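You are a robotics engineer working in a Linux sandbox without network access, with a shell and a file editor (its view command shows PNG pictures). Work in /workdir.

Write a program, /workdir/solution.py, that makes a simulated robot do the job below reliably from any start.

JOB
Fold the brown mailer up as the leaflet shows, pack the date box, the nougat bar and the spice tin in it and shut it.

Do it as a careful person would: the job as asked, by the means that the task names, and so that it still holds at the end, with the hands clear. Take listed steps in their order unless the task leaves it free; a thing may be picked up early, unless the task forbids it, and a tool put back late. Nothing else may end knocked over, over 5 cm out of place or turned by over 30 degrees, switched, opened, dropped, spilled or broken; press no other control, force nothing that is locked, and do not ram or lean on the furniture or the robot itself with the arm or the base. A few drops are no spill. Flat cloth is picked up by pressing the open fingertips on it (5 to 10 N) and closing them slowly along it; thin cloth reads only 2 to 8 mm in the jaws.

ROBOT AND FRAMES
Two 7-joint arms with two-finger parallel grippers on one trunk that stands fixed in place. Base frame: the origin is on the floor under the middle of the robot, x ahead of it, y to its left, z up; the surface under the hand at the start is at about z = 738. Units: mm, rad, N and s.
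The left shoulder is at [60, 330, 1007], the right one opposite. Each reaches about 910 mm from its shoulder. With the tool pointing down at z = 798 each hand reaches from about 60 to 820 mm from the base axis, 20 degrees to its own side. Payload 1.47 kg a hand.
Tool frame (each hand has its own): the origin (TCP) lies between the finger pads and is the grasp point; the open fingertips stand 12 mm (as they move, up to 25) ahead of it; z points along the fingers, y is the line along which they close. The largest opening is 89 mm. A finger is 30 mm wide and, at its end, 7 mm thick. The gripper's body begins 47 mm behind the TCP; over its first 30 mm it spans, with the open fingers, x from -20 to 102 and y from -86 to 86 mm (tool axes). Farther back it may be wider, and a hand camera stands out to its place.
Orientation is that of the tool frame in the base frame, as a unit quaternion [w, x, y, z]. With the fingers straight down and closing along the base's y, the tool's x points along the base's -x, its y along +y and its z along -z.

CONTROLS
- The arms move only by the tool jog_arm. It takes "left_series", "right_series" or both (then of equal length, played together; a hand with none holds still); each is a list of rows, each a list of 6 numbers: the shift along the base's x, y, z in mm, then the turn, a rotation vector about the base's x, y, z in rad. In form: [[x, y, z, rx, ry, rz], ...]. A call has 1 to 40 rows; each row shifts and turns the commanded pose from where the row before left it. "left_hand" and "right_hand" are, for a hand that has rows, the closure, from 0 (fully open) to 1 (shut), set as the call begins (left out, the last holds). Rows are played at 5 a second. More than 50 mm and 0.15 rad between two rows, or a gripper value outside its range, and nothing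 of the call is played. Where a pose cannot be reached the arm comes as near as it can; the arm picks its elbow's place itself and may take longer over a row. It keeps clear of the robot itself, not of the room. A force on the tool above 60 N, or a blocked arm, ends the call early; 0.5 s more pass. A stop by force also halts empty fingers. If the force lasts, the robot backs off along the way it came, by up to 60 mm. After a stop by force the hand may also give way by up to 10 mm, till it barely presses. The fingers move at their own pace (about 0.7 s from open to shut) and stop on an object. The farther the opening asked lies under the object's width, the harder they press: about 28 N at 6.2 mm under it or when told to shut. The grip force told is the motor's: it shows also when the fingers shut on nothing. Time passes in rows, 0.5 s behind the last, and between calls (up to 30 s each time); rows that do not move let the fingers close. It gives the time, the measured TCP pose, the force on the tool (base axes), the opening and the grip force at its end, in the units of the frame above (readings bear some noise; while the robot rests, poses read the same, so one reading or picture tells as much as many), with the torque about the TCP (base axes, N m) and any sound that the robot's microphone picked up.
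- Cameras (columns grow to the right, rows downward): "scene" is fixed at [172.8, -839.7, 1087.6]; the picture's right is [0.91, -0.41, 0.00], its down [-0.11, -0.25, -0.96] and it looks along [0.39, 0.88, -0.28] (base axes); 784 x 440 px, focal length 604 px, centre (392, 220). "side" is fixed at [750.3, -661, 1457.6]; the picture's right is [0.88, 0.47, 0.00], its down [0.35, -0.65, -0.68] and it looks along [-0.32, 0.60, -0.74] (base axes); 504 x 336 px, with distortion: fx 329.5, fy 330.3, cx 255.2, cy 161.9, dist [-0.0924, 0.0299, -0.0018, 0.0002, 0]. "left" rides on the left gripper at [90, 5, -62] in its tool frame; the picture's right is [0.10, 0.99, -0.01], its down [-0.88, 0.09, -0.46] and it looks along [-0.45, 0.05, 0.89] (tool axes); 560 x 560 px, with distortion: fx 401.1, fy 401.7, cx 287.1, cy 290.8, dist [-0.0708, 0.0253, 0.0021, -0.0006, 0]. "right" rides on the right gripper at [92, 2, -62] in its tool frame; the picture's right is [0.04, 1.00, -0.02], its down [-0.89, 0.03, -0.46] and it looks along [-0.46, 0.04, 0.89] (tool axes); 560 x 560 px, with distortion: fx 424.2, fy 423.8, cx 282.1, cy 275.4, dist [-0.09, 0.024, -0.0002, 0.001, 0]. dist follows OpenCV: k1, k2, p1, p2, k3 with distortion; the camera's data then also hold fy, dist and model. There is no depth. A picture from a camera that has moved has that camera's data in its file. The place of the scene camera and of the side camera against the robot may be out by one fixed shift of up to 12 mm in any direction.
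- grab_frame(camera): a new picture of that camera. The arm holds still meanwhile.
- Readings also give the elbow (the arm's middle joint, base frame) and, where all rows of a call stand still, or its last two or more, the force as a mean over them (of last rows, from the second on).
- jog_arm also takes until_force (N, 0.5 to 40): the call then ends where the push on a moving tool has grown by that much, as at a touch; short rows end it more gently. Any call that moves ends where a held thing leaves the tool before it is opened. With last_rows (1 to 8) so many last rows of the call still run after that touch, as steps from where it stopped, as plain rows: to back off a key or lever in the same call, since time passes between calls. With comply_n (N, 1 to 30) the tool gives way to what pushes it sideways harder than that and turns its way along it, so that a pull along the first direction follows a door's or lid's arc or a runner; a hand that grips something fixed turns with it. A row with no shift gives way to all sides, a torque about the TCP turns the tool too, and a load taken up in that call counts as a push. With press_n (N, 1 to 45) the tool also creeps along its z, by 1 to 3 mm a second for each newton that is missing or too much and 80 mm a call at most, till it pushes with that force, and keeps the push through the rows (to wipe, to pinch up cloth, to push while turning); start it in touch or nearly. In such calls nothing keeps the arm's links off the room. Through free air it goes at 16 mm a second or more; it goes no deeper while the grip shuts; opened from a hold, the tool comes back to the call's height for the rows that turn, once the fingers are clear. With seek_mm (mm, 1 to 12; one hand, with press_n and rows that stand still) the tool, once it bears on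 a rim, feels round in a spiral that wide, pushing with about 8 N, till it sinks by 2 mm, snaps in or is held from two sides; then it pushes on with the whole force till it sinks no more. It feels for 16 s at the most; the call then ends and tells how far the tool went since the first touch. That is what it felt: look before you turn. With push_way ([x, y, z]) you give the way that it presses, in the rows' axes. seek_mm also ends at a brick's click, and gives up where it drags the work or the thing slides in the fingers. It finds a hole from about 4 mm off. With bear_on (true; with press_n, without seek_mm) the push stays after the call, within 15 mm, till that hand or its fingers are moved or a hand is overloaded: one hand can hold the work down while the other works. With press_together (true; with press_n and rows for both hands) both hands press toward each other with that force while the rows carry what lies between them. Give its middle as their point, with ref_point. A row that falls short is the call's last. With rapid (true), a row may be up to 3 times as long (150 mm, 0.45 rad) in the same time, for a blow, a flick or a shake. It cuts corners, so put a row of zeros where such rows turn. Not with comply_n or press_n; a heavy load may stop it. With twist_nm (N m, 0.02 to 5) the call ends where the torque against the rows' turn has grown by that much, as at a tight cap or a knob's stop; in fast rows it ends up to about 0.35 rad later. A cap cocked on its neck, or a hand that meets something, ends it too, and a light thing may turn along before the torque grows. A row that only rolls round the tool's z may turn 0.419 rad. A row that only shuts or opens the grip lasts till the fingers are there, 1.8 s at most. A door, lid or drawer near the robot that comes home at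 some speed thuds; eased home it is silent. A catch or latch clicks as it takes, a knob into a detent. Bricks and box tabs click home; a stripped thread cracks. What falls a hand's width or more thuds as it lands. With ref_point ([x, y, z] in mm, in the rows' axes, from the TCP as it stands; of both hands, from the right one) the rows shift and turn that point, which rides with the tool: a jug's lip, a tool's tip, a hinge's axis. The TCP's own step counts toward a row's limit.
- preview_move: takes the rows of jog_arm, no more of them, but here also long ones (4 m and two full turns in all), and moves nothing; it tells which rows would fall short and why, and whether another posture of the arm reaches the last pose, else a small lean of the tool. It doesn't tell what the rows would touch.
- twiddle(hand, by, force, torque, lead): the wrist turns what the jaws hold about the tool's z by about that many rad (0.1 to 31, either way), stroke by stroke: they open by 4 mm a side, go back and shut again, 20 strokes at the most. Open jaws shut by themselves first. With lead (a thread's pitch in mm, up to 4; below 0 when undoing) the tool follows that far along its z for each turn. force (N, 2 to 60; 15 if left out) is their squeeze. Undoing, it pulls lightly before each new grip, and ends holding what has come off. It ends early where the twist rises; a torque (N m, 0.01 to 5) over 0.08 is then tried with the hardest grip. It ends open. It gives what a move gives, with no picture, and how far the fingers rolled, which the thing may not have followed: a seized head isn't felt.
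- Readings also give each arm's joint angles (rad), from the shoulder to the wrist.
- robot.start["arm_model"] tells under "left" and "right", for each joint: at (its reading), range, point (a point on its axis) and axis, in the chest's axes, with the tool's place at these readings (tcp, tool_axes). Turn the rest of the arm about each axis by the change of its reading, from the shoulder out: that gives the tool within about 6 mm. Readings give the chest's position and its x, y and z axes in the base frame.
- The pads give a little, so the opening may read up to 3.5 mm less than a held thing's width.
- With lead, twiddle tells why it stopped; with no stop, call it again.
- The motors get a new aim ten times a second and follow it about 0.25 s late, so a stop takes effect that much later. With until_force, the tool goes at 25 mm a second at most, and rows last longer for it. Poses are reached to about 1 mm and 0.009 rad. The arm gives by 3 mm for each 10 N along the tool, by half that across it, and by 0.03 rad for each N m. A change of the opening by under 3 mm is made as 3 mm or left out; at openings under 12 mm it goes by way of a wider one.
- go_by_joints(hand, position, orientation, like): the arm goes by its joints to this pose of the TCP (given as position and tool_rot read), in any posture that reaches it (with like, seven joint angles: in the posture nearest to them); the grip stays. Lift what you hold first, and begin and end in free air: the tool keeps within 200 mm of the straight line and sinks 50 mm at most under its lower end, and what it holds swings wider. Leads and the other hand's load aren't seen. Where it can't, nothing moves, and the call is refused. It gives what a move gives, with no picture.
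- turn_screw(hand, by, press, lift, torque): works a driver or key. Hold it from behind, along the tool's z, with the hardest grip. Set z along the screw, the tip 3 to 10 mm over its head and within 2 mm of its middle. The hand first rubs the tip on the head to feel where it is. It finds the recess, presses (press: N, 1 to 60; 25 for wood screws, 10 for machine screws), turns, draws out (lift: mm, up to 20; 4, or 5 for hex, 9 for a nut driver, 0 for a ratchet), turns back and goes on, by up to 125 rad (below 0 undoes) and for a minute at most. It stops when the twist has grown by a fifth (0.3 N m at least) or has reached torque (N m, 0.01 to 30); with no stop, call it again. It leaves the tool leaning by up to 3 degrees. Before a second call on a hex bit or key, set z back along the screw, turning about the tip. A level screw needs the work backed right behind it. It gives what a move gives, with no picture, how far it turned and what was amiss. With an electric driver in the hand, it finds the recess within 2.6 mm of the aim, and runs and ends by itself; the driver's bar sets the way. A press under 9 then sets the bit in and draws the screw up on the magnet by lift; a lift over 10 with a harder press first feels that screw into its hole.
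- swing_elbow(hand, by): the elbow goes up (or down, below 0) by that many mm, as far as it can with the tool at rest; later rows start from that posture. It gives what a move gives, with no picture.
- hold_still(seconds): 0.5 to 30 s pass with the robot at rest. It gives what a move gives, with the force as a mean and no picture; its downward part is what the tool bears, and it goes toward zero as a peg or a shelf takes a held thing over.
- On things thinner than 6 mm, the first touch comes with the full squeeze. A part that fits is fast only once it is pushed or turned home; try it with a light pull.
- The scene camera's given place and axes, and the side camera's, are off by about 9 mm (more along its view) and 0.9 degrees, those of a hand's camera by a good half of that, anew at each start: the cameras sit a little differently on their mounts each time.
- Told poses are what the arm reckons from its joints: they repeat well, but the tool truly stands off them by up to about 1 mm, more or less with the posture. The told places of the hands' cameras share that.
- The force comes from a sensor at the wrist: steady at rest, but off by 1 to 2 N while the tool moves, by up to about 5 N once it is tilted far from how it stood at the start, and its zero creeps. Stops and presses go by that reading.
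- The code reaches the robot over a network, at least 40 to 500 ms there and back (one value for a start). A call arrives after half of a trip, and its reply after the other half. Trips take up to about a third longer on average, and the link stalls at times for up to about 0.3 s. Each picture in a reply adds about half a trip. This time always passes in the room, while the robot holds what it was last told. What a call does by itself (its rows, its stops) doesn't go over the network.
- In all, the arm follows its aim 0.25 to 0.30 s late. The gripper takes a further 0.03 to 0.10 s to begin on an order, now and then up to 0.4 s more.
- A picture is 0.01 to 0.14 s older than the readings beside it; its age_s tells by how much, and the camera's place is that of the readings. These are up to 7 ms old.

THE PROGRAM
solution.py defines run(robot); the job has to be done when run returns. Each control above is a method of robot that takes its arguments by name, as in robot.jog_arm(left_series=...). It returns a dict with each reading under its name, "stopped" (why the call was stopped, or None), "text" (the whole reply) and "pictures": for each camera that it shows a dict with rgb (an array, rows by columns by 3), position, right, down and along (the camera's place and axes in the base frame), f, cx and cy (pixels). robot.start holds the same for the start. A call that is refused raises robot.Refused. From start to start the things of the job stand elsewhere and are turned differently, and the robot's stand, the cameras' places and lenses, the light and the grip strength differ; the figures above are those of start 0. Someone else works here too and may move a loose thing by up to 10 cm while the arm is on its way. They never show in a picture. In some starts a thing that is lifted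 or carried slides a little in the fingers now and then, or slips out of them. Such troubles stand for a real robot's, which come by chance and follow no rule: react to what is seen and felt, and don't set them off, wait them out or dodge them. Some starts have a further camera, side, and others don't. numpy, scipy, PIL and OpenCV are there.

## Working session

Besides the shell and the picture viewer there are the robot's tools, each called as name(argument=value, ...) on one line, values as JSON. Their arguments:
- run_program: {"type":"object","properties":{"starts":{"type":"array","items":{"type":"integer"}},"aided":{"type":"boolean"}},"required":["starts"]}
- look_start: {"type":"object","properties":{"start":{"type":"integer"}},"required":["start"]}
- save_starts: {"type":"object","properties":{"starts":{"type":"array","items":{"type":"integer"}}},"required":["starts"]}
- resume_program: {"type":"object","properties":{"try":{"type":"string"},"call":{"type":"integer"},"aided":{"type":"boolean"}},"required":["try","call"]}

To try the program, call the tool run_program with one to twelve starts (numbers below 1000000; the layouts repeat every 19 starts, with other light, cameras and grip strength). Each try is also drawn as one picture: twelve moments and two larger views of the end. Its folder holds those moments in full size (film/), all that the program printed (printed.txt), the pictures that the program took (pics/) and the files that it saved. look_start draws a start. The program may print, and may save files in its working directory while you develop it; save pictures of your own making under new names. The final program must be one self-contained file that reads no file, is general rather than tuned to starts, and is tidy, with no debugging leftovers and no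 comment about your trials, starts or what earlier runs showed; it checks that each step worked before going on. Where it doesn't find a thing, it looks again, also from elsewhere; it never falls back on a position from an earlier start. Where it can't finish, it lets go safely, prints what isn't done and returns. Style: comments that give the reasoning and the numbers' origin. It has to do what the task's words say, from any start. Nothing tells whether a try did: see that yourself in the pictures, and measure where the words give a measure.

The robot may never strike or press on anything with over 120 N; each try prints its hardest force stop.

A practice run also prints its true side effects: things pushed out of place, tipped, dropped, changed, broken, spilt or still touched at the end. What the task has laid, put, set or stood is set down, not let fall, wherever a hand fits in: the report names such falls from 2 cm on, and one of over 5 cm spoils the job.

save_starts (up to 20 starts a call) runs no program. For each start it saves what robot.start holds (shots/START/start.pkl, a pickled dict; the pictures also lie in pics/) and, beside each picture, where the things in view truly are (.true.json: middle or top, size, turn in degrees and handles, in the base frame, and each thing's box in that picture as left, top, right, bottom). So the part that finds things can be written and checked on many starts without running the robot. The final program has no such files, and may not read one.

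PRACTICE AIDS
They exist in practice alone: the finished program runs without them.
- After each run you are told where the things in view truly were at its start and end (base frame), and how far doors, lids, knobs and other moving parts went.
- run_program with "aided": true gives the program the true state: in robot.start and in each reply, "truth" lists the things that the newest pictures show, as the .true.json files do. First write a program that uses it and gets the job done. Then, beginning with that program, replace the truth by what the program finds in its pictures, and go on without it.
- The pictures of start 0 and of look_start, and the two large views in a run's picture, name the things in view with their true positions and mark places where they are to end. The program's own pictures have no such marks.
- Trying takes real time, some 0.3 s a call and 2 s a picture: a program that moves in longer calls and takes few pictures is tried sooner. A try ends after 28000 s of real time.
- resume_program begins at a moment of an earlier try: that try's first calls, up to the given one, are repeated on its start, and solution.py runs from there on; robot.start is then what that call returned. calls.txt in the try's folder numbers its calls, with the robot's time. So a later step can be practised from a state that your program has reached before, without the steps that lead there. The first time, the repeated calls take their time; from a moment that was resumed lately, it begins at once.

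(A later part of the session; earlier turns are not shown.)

```bash
cd /workdir && wc -l src/*
```

```text
  169 src/a_model.py
  231 src/b_vision.py
  191 src/c_hands.py
  154 src/d_bench.py
  350 src/e_goods.py
  450 src/f_fold.py
  208 src/g_run.py
 1753 total
```

```bash
cd /workdir && sed -n 1,175p src/f_fold.py
```

```text
# ---------------------------------------------------------------------------------------------
# Front wall, back wall and ears

# A motion that bends a crease, the angle that this leaves, and the least angle that will do.
Bend = namedtuple("Bend", "crease motion usual least")
HOLD = 33.0   # the press that keeps the blank from sliding on a slippery table


def fold(bench, hand, hold, *bends):
    """While the other hand holds the mailer, make those of the bends that are still wanting."""
    bench.look(hand, view=AFAR)
    place = bench.mailer.origin.copy()
    hold(bench, OTHER[hand])
    for crease, motion, usual, least in bends:
        # A crease's angle shows best to a camera that looks along it.
        view = BESIDE if PANELS[crease].axis[0] else ABOVE
        angle = bench.look(hand, crease, view)
        if np.linalg.norm(bench.mailer.origin - place) > 15:
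            raise Setback("the mailer has moved")
        if angle / least < 1 or not bench.tries:
            motion(bench, hand)
            bench.mailer.folds[crease] = usual
            bench.rest(hand)
            if bench.look(hand, crease, view) / least < 1:
                raise Setback(f"the {crease} crease isn't bent far enough")
    bench.let_go()


def hold_down(bench, hand, x=185.0, y=0.0, turn=90.0, lean=22.0):
    """Pin the blank with the open fingertips. The hand leans outward to leave the middle free."""
    bench.go(hand, [bench.at(hand, x, y, z, turn, (lean, 0), FULL, (HALF_FINGER, 0, 0))
                    for z in (100, 30, 18, 7)], FULL)
    bench.hands.bear_down(hand, HOLD)


def pry_lid(bench, hand):
    """No finger fits under flat card. But a finger that is pushed against the card's edge takes
    the edge up with it by friction. As soon as there is room it leans over, and rolls on the edge
    until one corner is under the card. The lid is taken at the tuck flap's side edge, where no
    crease can buckle under the push."""
    def finger(into, angle, low):
        c, s = cos_sin(angle)
        over = np.interp(angle, [2, 10], [0, 1])
        turn, lean = turn_and_lean(
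            rotation((angle, 0, 0)) @ rotation((0, 32 * over, 0))
            @ tool_frame(pose(0, 0, 0, 180 - 4 * over, (0, -20 * over)))[1], 180)
        return bench.at(hand, TUCK_X - into, WALL_Y + 187 * c, low + 187 * s, turn - 270, lean,
                        point=(HALF_FINGER, 0, 0))

    bench.go(hand, [bench.at(hand, 200, 100, 120, -20)] + [finger(-8, 0, z) for z in (60, 8)], 0)
    # The tips go just into the table, or lower where the lid overhangs it.
    touched = bench.go(hand, finger(-6, 0, -6), speed=15, until_force=3)
    low = bench.where(hand)[2] - 0.4 if touched else -6.0
    # The blank yields by twisting, so that 12 mm into the edge are a push of only 3 to 7 N. The
    # push lasts only if the finger follows it up, and turns slowly enough to keep to its path.
    into = 12 + bench.tries
    bench.go(hand, [finger(5, 0, low), finger(into, 0, low + 0.5)], speed=15)
    low += np.clip(bench.hands.force(hand)[2], 0, 20) / 3   # the push bends the arm downward
    bench.go(hand, [finger(into + min(angle, 5), angle, low) for angle in np.arange(0, 10, 0.4)]
             + [finger(into + 5, angle, low) for angle in (*range(10, 56, 5), 55, 45, 35, 25)]
             + [finger(-15, 22, low), finger(-55, 30, low)])


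def lift_lid(bench):
    bench.rest(*HANDS)
    fold(bench, "right", partial(hold_down, x=30), Bend("back", pry_lid, 18, 10))


def lift_front(bench):
    """The short front wall is too stiff to be taken up by a fingertip's very end. But when one
    hand presses just behind the bent back crease, the bottom tips up against its slanted tips, and
    the front edge meets the other hand's finger 19 mm above its end. A push buckles it upward."""
    tipped = 8

    def holder(z, y=WALL_Y + 6, lean=tipped):
        return bench.at("left", -13, y, z, -180, (0, lean), point=(HALF_FINGER, 0, 0))

    def finger(angle, into, above=0):
        c, s = cos_sin(tipped + angle)
        return bench.at("right", 26, into - WALL_Y - WALL * c,
                        2 * WALL_Y * cos_sin(tipped)[1] + WALL * s - 19 + above, 90,
                        point=(0, -2 * PAD, 0))

    bench.look("right", view=AFAR)
    bench.go("left", [holder(z) for z in (130, 30, 18, 8)], 0)
    bench.hands.bear_down("left", HOLD)
    bench.go("right", [finger(0, -10, above) for above in (120, 30, 0)], 0)
    # Both arms together yield by about 1 mm for each newton.
    bench.go("right", [finger(0, 0), finger(0, 6)]
             + [finger(angle, np.interp(angle, [25, 60], [11 + bench.tries, 7]))
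                for angle in (*range(0, 61, 5), 60)]
             + [finger(45, 0), finger(25, -12), finger(25, -14, 70)])
    # The lid's weight may keep the blank tipped, so the bottom is stroked down again.
    bench.hands.ease_off("left", 0)
    bench.hands.lift("left", 8)
    bench.go("left", [holder(8, 45, 0), holder(CARD, 30, 0)], speed=40)
    bench.let_go()
    bench.mailer.folds.update(front=28, back=12)
    if bench.look("right", "front") < 20:
        raise Setback("the front crease isn't bent far enough")


def sweep_front(bench, hand):
    """The finger's smooth narrow side pushes; the camera is turned away from the leaflet."""
    def finger(y, z):
        return bench.at(hand, -30, y, z, -180, point=(HALF_FINGER, 0, 0))

    def behind(angle):
        c, s = cos_sin(angle)
        return finger(-WALL_Y - (WALL if angle < 90 else 42) * c - 1.5 * s, 1.5 + 42 * s - 1.5 * c)

    bench.go(hand, [finger(-122, 130), finger(-122, 40), finger(-122, 10)], 0)
    bench.go(hand, [behind(angle) for angle in np.linspace(20, 131, 15)])
    bench.hands.wait(15)
    bench.go(hand, [behind(angle) for angle in range(115, 54, -15)] + [finger(-110, 130)])


def sweep_back(bench, hand):
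    """The finger goes under the tuck flap's edge, raises the lid and slides down to the wall."""
    def finger(y, z, lean=0.0, depth=0.0):
        return bench.at(hand, -30, y, z, 0, (0, lean), point=(HALF_FINGER, 0, -depth))

    def behind(angle):
        c, s = cos_sin(angle)
        radius = np.interp(angle, [50, 70, 90, 120], [219, 200, 195, 48])
        return finger(WALL_Y + radius * c + 1.5 * s, 1.5 + radius * s - 1.5 * c,
                      np.interp(angle, [15, 35, 55, 105, 130], [28, 38, 55, 55, 45]),
                      np.interp(angle, [50, 70], [20, 0]))

    bench.go(hand, [bench.at(hand, 200, 60, 200), bench.at(hand, 170, 295, 130),
                    finger(300, 90, 20), finger(295, 36, 20, 20), finger(278, 36, 26, 20)], 0)
    bench.go(hand, [behind(angle) for angle in np.linspace(10, 130, 25)])
    bench.hands.wait(15)
    bench.go(hand, [behind(angle) for angle in range(125, 59, -5)]
             + [bench.at(hand, 190, 160, 170, 0, (0, 20)), bench.at(hand, 220, 0, 200)])


def fold_walls(bench):
    """Bent to 130 degrees and held, a wall stays at about 74. Any farther, and its flat ears
    would strike the side flaps."""
    fold(bench, "right", hold_down,
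         Bend("front", sweep_front, 74, 62), Bend("back", sweep_back, 74, 62))


def sweep_ear(bench, hand, end):
    """Swing the front (end -1) or back (1) ear in to 150 degrees, from where it returns to 90.
    Behind the back ear the hand leans outward and then forward, to pass the lid's wing."""
    def finger(x, inward, z, angle=0):
        lean = np.interp(angle, [25, 80], [47, 0]), np.interp(angle, [40, 120], [0, -10])
        return bench.at(hand, x, end * (WALL_Y - inward), z,
                        end * np.interp(angle, [30, 90, 130, 150], [0, 50, 50, 30]),
                        lean if end > 0 else (0, 0))

    def behind(angle, radius):
        c, s = cos_sin(angle)
        off = HALF_FINGER + CARD / 2
        return finger(EAR_X + radius * c + off * s, radius * s - off * c,
                      np.interp(angle, [120, 150], [21, 13]), angle)

    bench.go(hand, [finger(175, -56, 80), finger(165, -56, 21), finger(129, -56, 21)], 0)
    bench.go(hand, [behind(angle, np.interp(angle, [0, 90, 150], [43, 46, 40]))
                    for angle in range(-5, 156, 10)])
    bench.hands.wait(8)
    bench.go(hand, [behind(angle, 36) for angle in range(135, 59, -15)] + [finger(170, 0, 30)])


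def fold_ears(bench, hand):
    fold(bench, hand, hold_down,
         Bend(f"{hand} front ear", partial(sweep_ear, end=-1), 90, 55),
         Bend(f"{hand} back ear", partial(sweep_ear, end=1), 90, 55))


# ---------------------------------------------------------------------------------------------
# Side walls
```

```bash
cd /workdir && sed -n 30,70p tmp/src_077/f_fold.py; echo ------; sed -n 28,85p tmp/src_066/f_fold.py
```

```text
def hold_down(bench, hand, x=185.0, y=0.0, turn=90.0, lean=22.0):
    """Pin the blank with the open fingertips. The hand leans outward to leave the middle free."""
    bench.go(hand, [bench.at(hand, x, y, z, turn, (lean, 0), FULL, (HALF_FINGER, 0, 0))
                    for z in (100, 30, 18, 7)], FULL)
    bench.hands.bear_down(hand, HOLD)


def pry_lid(bench, hand):
    """No finger fits under flat card. But a finger that is pushed against the card's edge takes
    the edge up with it by friction, and as soon as there is room it leans over and scoops it. The
    lid is taken at the tuck flap's side edge, where no crease can buckle under the push."""
    def finger(into, angle, low):
        c, s = cos_sin(angle)
        return bench.at(hand, TUCK_X - into, WALL_Y + 185 * c, low + 185 * s, -90,
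                        (min(5 * angle, 35), 0), point=(HALF_FINGER, 0, 0))

    bench.go(hand, [bench.at(hand, 200, 100, 120, -20)] + [finger(-9, 0, z) for z in (60, 8)], 0)
    # The tips go just into the table, or lower where the lid overhangs it.
    touched = bench.go(hand, finger(-9, 0, -6), speed=15, until_force=3)
    low = bench.where(hand)[2] - 0.8 if touched else -6.0
    # The holding hand yields by twisting, so that 13 mm into the edge are a push of only 7 N.
    into = 11 + bench.tries
    bench.go(hand, [finger(-7, 0, low), finger(into, 0, low)], speed=15)
    bench.go(hand, [finger(into + min(angle / 2, 3), angle, low)
                    for angle in (*range(1, 8), *range(10, 56, 5), 55, 45, 35, 25)]
             + [finger(-15, 22, low), finger(-55, 30, low)])


def lift_lid(bench):
    bench.rest(*HANDS)
    fold(bench, "right", partial(hold_down, x=30), Bend("back", pry_lid, 18, 10))


def lift_front(bench):
    """The short front wall is too stiff to be taken up by a fingertip's very end. But when one
    hand presses just behind the bent back crease, the bottom tips up against its slanted tips, and
    the front edge meets the other hand's finger 19 mm above its end. A push buckles it upward."""
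    tipped = 8

    def holder(z):
        return bench.at("left", -13, WALL_Y + 6, z, -180, (0, tipped), point=(HALF_FINGER, 0, 0))
------

def hold_down(bench, hand, x=185.0, y=0.0, turn=90.0, lean=22.0):
    """Pin the blank with the open fingertips. The hand leans outward to leave the middle free."""
    bench.go(hand, [bench.at(hand, x, y, z, turn, (lean, 0), FULL, (HALF_FINGER, 0, 0))
                    for z in (100, 30, 18, 7)], FULL)
    bench.hands.bear_down(hand, 33)


def level_beside(bench, hand, down):
    """Lower a hand to the pose down. Gives the height at which its fingertips are sure to meet
    the card's edge: just into the table, or lower where the card overhangs the table."""
    if bench.go(hand, down, speed=15, until_force=3):
        return bench.where(hand)[2] - 0.8
    return -6.0


def pry_front(bench, hand):
    """No finger fits under flat card. But a pad that is pushed hard against the card's edge takes
    the edge up with it by friction, and the crease keeps enough of that bend for a finger."""
    def finger(y, z):
        return bench.at(hand, -18, y, z, 90, point=(0, -PAD, 0))

    bench.go(hand, [finger(-125, z) for z in (120, 30, 8)], 0)
    low = level_beside(bench, hand, finger(-124, -5))
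    # Both arms together yield by about 1 mm for each newton, and the edge needs over 10 N.
    # The pushing arm also yields upward, by a quarter as much, and would ride over the edge.
    into = 14 + (0, 2, -2, 1)[bench.tries]
    arc = [finger(into - WALL_Y - WALL * c, low - c * into / 4 + 54 * s)
           for c, s in map(cos_sin, range(0, 61, 5))]
    bench.go(hand, [*np.linspace(finger(-119, low), arc[0], 5), *arc, arc[-1],
                    finger(-105, 42), finger(-122, 40), finger(-125, 90)])


def pry_lid(bench, hand):
    """The lid is taken at the tuck flap's side edge, where no crease can buckle under the push."""
    def finger(x, angle, low, radius=186):
        c, s = cos_sin(angle)
        return bench.at(hand, x, WALL_Y + radius * c, low + radius * s, 90,
                        point=(-HALF_FINGER, 0, 0))

    bench.go(hand, [bench.at(hand, 150, 60, 100, 90)] + [finger(84, 0, z, 184) for z in (60, 8)], 0)
    low = level_beside(bench, hand, finger(84, 0, -6, 184))
    # The holding hand yields by twisting, so that 13 mm into the edge are a push of only 7 N.
    into = 75 - 13 - 2 * bench.tries
    bench.go(hand, [finger(82, 0, low, 184), finger(into, 0, low)], speed=15)
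    bench.go(hand, [finger(into, angle, low) for angle in (*range(2, 54, 3), 53, 44, 34, 25)]
             + [finger(90, 22, low), finger(130, 30, low)])


def lift_front(bench):
    """The holding hand stands as near to the line of the push as there is room."""
    bench.rest(*HANDS)
    fold(bench, "right", partial(hold_down, x=64), Bend("front", pry_front, 29, 20))


def lift_lid(bench):
    """The holding hand stands close to the back crease, so that the push twists it least."""
    fold(bench, "right", partial(hold_down, x=-10, y=17, turn=0, lean=0),
```

```bash
cd /workdir && cat src/c_hands.py src/d_bench.py
```

```text
# ---------------------------------------------------------------------------------------------
# Moving

SHOULDER = {"left": np.array([60.0, 330, 1007]), "right": np.array([60.0, -330, 1007])}
FULL = 88.7          # the largest opening
HALF_FINGER = 15.0   # half a finger's width
PAD = 6.5            # a fingertip's thickness; from 8 mm behind the tip on it is twice that
OUT_OF_REACH = "a pose is out of reach"


def tip_reach(opening):
    """How far the fingertips stand ahead of the TCP. The fingers swing on 55 mm links, which
    gives 12 mm when they are open and 24.4 mm when they are shut."""
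    return np.sqrt(55.0 ** 2 - (opening / 2 - 9) ** 2) - 29.9


def pose(x, y, z, turn=0.0, lean=(0.0, 0.0), opening=0.0, point=(0.0, 0.0, 0.0)):
    """A hand's pose as nine numbers that can be blended.

    x, y, z is where a point of the fingers is; point gives that point in the tool's axes, from
    the middle between the fingertips at this opening. The fingers point down with the camera
    toward the bearing turn; then the wrist is leaned toward +x and +y by lean."""
    return np.array([x, y, z, turn, *lean, point[0], point[1], point[2] + tip_reach(opening)])


def tool_frame(p):
    axes = rotation((-p[5], p[4], 0)) @ rotation((0, 0, p[3])) @ np.diag([1.0, -1, -1])
    return p[:3] - axes @ p[6:], axes


def turn_and_lean(axes, near):
    """The reverse of tool_frame; of the turns that are 360 apart, the one nearest to near."""
    up = -axes[:, 2]
    level = np.hypot(up[0], up[1])
    lean = np.degrees(np.arctan2(level, up[2])) * up[:2] / max(level, 1e-9)
    camera = rotation((lean[1], -lean[0], 0)) @ axes[:, 0]
    return nearest(np.degrees(np.arctan2(camera[1], camera[0])), near), lean


def raised(p, by):
    return p + by * np.eye(9)[2]


def bearing(hand, place):
    """From the shoulder to a place. With the camera turned this way the wrist is mid-range."""
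    return np.degrees(np.arctan2(place[1] - SHOULDER[hand][1], place[0] - SHOULDER[hand][0]))


def stretch(hand, p):
    """From the shoulder to the wrist joint, which the arm model has 247 mm behind the TCP and
    76 mm beside the tool's axis. The straight arm spans 644 mm."""
    tcp, axes = tool_frame(p)
    x, y, z = (SHOULDER[hand] - tcp) @ axes
    return np.hypot(np.hypot(x, y) - 76, z + 247)


class Hands:
    """Both arms, moved along paths of poses in the base frame."""

    def __init__(self, robot):
        self.robot = robot
        self.reading = robot.start
        self.clicks = dict.fromkeys(HANDS, 0)   # heard while that hand moved
        # jog_arm takes steps from the commanded pose, so that pose is tracked here.
        self.aim = {hand: pose(0, 0, 0) for hand in HANDS}
        for hand in HANDS:
            self.resync(hand)

    def force(self, hand):
        return np.array(self.reading[f"{hand}_wrist_force"], float)

    def opening(self, hand):
        return self.reading[f"{hand}_gripper_width"]

    def squeeze(self, hand):
        return self.reading[f"{hand}_finger_force"]

    def measured(self, hand):
        """The measured pose, for the same point of the fingers as the last aim."""
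        w, x, y, z = self.reading[f"{hand}_tool_rot"]
        axes = Rotation.from_quat([x, y, z, w]).as_matrix()
        tcp = np.array(self.reading[f"{hand}_position"], float)
        # The last joint tells how far the wrist is wound, which the orientation alone doesn't.
        wound = SIDE[hand] * np.degrees(self.reading[f"{hand}_joint angles"][6])
        turn, lean = turn_and_lean(axes, bearing(hand, tcp) + wound)
        point = self.aim[hand][6:]
        return np.r_[tcp + axes @ point, turn, lean, point]

    def resync(self, hand):
        self.aim[hand] = self.measured(hand)

    def go_by_joints(self, hand, p, like):
        tcp, axes = tool_frame(p)
        x, y, z, w = Rotation.from_matrix(axes).as_quat().tolist()
        self.reading = self.robot.go_by_joints(hand=hand, position=tcp.tolist(),
                                               orientation=[w, x, y, z], like=like)
        self.resync(hand)

    def move(self, paths, openings=None, speed=150, **options):
        """Take each hand through its poses, at speed (mm/s) at most. True if a touch ended it."""
        track = {hand: [self.aim[hand]] for hand in paths}
        for goals in zip(*(np.atleast_2d(path) for path in paths.values())):
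            # Rows are played at 5 a second and may turn by 8.6 degrees.
            legs = [(poses[-1], goal) for poses, goal in zip(track.values(), goals)]
            rows = max(max(np.linalg.norm(tool_frame(b)[0] - tool_frame(a)[0]) / (speed / 5),
                           (abs(b[3] - a[3]) + np.linalg.norm(b[4:6] - a[4:6])) / 8.2, 1)
                       for a, b in legs)
            for poses, (a, b) in zip(track.values(), legs):
                poses += list(np.linspace(a, b, int(np.ceil(rows)) + 1)[1:])
        for hand, opening in (openings or {}).items():
            options[f"{hand}_hand"] = float(np.clip(1 - opening / FULL, 0, 1))
        ahead = {hand: poses[1:] for hand, poses in track.items()}
        stops = 0
        while any(ahead.values()):
            part = {hand: poses[:40] for hand, poses in ahead.items()}
            stopped = self.play(part, options)
            done = 40
            if stopped:
                if "as was asked" in stopped:
                    return True
                misses = sum(np.linalg.norm((np.array(poses) - self.aim[hand])[:, :6], axis=1)
                             for hand, poses in part.items())
                done = int(misses.argmin())
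                stops += 1
                # A path goes on past a pose that was nearly reached. It also goes on when a
                # "held thing" is lost, as that is told too when card slides off a finger that
                # only pushed it; whoever carries something checks the grip.
                nearly = stopped == OUT_OF_REACH and self.shortfall() < 8
                if stops > 8 or not (nearly or "held thing left" in stopped):
                    raise Setback(stopped)
                done += nearly
            ahead = {hand: poses[done:] for hand, poses in ahead.items()}
        return False

    def play(self, part, options):
        """One call of jog_arm, a row for each pose. Gives why it ended early, or None."""
        series = {}
        for hand, poses in part.items():
            frames = [tool_frame(p) for p in [self.aim[hand]] + poses]
            series[f"{hand}_series"] = [
                np.r_[tcp - last_tcp, Rotation.from_matrix(axes @ last_axes.T).as_rotvec()].tolist()
                for (last_tcp, last_axes), (tcp, axes) in zip(frames, frames[1:])]
        self.reading = self.robot.jog_arm(**series, **options)
        stopped = self.reading["stopped"]
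        if "out of reach" in self.reading["text"]:
            stopped = OUT_OF_REACH
        for hand, poses in part.items():
            self.clicks[hand] += self.reading["text"].count("click")
            self.aim[hand] = poses[-1]
            if stopped:
                self.resync(hand)
        return stopped

    def shortfall(self):
        told = re.findall(r"short by ([\d.]+) mm", self.reading["text"])
        return max(map(float, told), default=np.inf)

    def grip(self, hand, opening):
        self.move({hand: [self.aim[hand]] * 2}, {hand: opening})
        return self.opening(hand)

    def give(self, hand):
        """The way in which an arm yields to a push from below: for each mm upward, 0.55 mm away
        from its shoulder if the hand points down, and less if it lies level."""
        slant = np.interp(tool_frame(self.aim[hand])[1][2, 2], [-0.8, 0], [0.55, 0.1])
        return np.r_[np.multiply(slant, cos_sin(bearing(hand, self.aim[hand]))), 1]

    def bear_down(self, hand, force):
        """Press down, and keep pressing until this hand is moved again. The press goes straight
        against the arm's give, which would otherwise drag the work along."""
        way = -self.give(hand) / np.linalg.norm(self.give(hand))
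        self.move({hand: [self.aim[hand]] * 5}, press_n=float(-force * way[2]),
                  push_way=way.tolist(), bear_on=True)
        if self.force(hand)[2] < force / 2:
            raise Setback(f"the {hand} hand missed what it was to hold down")

    def ease_off(self, hand, opening):
        """End a press the way it came. The arm has yielded by about 1 mm for each 2 N."""
        self.resync(hand)
        back = self.give(hand) * max(self.force(hand)[2], 0) / 2
        self.move({hand: [self.aim[hand] + np.r_[back, np.zeros(6)]] * 2}, {hand: opening})

    def lift(self, hand, by, way=(0, 0, 1)):
        """A press has shifted the commanded pose, so that is read anew in free air."""
        self.move({hand: [self.aim[hand] + by * np.r_[way, np.zeros(6)]] * 2})
        self.resync(hand)

    def wait(self, seconds):
        self.reading = self.robot.hold_still(seconds=seconds)



# ---------------------------------------------------------------------------------------------
# The work place

# Both hands reach all round the mailer when its bottom lies here with the lid toward the robot.
SPOT = np.array([520.0, 0.0, 0.0])
SPOT_YAW = 90.0

# Places and turns, in the mailer's frame, from which a hand looks at it.
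ABOVE = (40, 0, 245, 0)
BESIDE = (150, 0, 245, 90)
AFAR = (210, 0, 245, 90)


class Bench:
    """What is known of the mailer and the goods, and moves in the mailer's frame."""

    def __init__(self, robot):
        self.robot = robot
        self.hands = Hands(robot)
        self.mailer = Mailer(SPOT + (0, 0, 738), SPOT_YAW)   # only the middle of the first search
        self.mounts = {hand: np.zeros(6) for hand in HANDS}
        self.goods = dict.fromkeys(GOODS)   # those still to be packed, and where they were seen
        self.packed = {}                    # y in the mailer's frame of those that are in it
        self.overview = []
        self.tries = 0                      # how often the present step has failed

    @property
    def table(self):
        return self.mailer.origin[2]

    def at(self, hand, x, y, z, turn=0.0, lean=(0.0, 0.0), opening=0.0, point=(0.0, 0.0, 0.0)):
        """A pose in the mailer's frame, mirrored for the right hand, so that +x is always that
        hand's own side. At turn 0 its camera is toward the front, at 90 outward."""
        side, yaw = SIDE[hand], self.mailer.yaw
        return pose(*self.mailer.to_base((side * x, y, z)), yaw - 90 + side * turn,
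                    (rotation((0, 0, yaw)) @ (side * lean[0], lean[1], 0))[:2], opening,
                    (point[0], side * point[1], point[2]))

    def where(self, hand):
        """The measured place of the fingers, mirrored like the poses of at."""
        return self.mailer.from_base(self.hands.measured(hand)[:3]) * (SIDE[hand], 1, 1)

    def go(self, hand, path, opening=None, **options):
        openings = None if opening is None else {hand: opening}
        return self.hands.move({hand: path}, openings, **options)

    def resting(self, hand):
        middle = np.clip(self.mailer.origin[1], -100, 100)
        return pose(SPOT[0] + 30, middle + SIDE[hand] * 230, self.table + 150)

    def rest(self, *hands):
        self.hands.move({hand: self.resting(hand) for hand in hands}, speed=200)

    def unwind(self):
        """Bring the arms into a known posture: elbow up, the wrist in the middle of its range.
        A hand may swing wide on the way, so it first rises above the mailer's lid."""
        high = self.table + 340
        for hand in sorted(HANDS, key=lambda hand: SIDE[hand] * self.hands.aim[hand][1]):
            if self.hands.aim[hand][2] < high - 120:
                with suppress(Setback):
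                    self.hands.lift(hand, high - self.hands.aim[hand][2])
            self.hands.go_by_joints(hand, pose(SPOT[0], SHOULDER[hand][1], high),
                                    [0, -0.05, 0, 1.75, 0, 1.45, 0])

    def picture(self, hand):
        return Picture(self.robot.grab_frame(camera=hand)["pictures"][hand], self.mounts[hand])

    def view(self, poses):
        """Pictures from these poses. Two still rows let the lagging arms come to rest."""
        self.hands.move({hand: [p] * 3 for hand, p in poses.items()}, dict.fromkeys(poses, FULL),
                        speed=220)
        return [self.picture(hand) for hand in poses]

    def look(self, hand, crease=None, view=BESIDE):
        """Find the mailer anew, if need be from further places. Gives that crease's angle."""
        for shift in ((0, 0, 0, 0), (10, -40, 40, 0), (40, 30, 70, 0)):
            pictures = self.view({hand: self.at(hand, *np.add(view, shift))})
            guesses = [deepcopy(self.mailer) for _ in range(2)]
            search_mailer(guesses[1], pictures, (120, 120), 40)   # in case it was moved
            if 5 < self.mailer.folds["back"] < 30:   # or in case it has tipped onto its lid
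                guesses.append(deepcopy(self.mailer))
                guesses[2].folds["bottom"] = self.mailer.folds["back"]
            shares = []
            for guess in guesses:
                if crease:
                    fit_mailer(guess, pictures)
                    scan_crease(guess, *pictures, crease)
                loose = [name for name in ("bottom", "front", "back") if 5 < guess.folds[name] < 89]
                shares.append(fit_mailer(guess, pictures, loose))
            best = np.argmax([shares[0] + 0.1] + shares[1:])
            if shares[best] > 0.3:
                self.mailer = guesses[best]
                self.mailer.folds["bottom"] = 0.0   # the next hand that holds it lays it flat
                return self.mailer.folds.get(crease)
        raise Setback("the mailer doesn't show as it should")

    def survey(self, blank=False):
        """Find the goods, and if asked the flat blank, from high above. Whatever doesn't show
        from the first places is looked for from further ones."""
        self.overview = []
        for places in (((520, 450, 0), (520, 170, 0)),
                       ((380, 400, 10), (520, 480, 22), (640, 330, 0))):
            for x, y, tilt in places:
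                self.overview += self.view({
                    hand: pose(x, side * y, self.table + 390, side * 90, (0, -side * tilt))
                    for hand, side in SIDE.items()})
            missing = []
            if blank:
                self.mailer = Mailer(SPOT + (0, 0, self.table), SPOT_YAW)
                search_mailer(self.mailer, self.overview, (200, 340), 180)
                if fit_mailer(self.mailer, self.overview, tolerance=8) < 0.3:
                    missing.append("mailer")
            self.goods = {name: find_good(name, self.overview, self.table) for name in self.goods}
            missing += [name for name, good in self.goods.items() if good is None]
            if not missing:
                return
        raise Setback(f"not found: {', '.join(missing)}")

    def bare(self, places):
        """Whether the bare table showed at these places in the last survey."""
        points = np.insert(places, 2, self.table, axis=-1)
        return np.any([picture.sample(picture.blue, points) > 0.5 for picture in self.overview], 0)

    def free(self, hand):
        """Open a hand and draw it off: upward, or backward if it lies nearly level. Ears spring
        against the opened jaws, so that the mailer could rise with them and jam there. Jaws that
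        have room along the mailer therefore go on opening as they rise clear of its side flap."""
        opening = self.hands.opening(hand) + 18
        self.hands.ease_off(hand, opening)
        _, across, back = -tool_frame(self.hands.aim[hand])[1].T
        way, rise = back if back[2] < 0.75 else (0, 0, 1), 90
        if abs(across[:2] @ cos_sin(self.mailer.yaw)) > 0.9 and 19.5 < opening < 26:
            for opening in (39, 61):
                self.hands.lift(hand, 16, way)
                self.hands.grip(hand, opening)
                rise -= 16
        self.hands.lift(hand, rise, way)

    def let_go(self):
        """Free the hands that are down at the work, and take both aside. The one that presses
        harder goes last, so that the other can't lift the mailer."""
        paths = {}
        for hand in sorted(HANDS, key=lambda hand: self.hands.force(hand)[2]):
            rest = self.resting(hand)
            _, y, z = self.hands.measured(hand)[:3] - rest[:3]
            if z < (80 if SIDE[hand] * y < -30 else -10):
                with suppress(Setback):
                    self.free(hand)
            p = self.hands.aim[hand]
            paths[hand] = [np.r_[p[0], rest[1], max(p[2], rest[2]), p[3:]], rest]
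        with suppress(Setback):
            self.hands.move(paths, speed=200)
```

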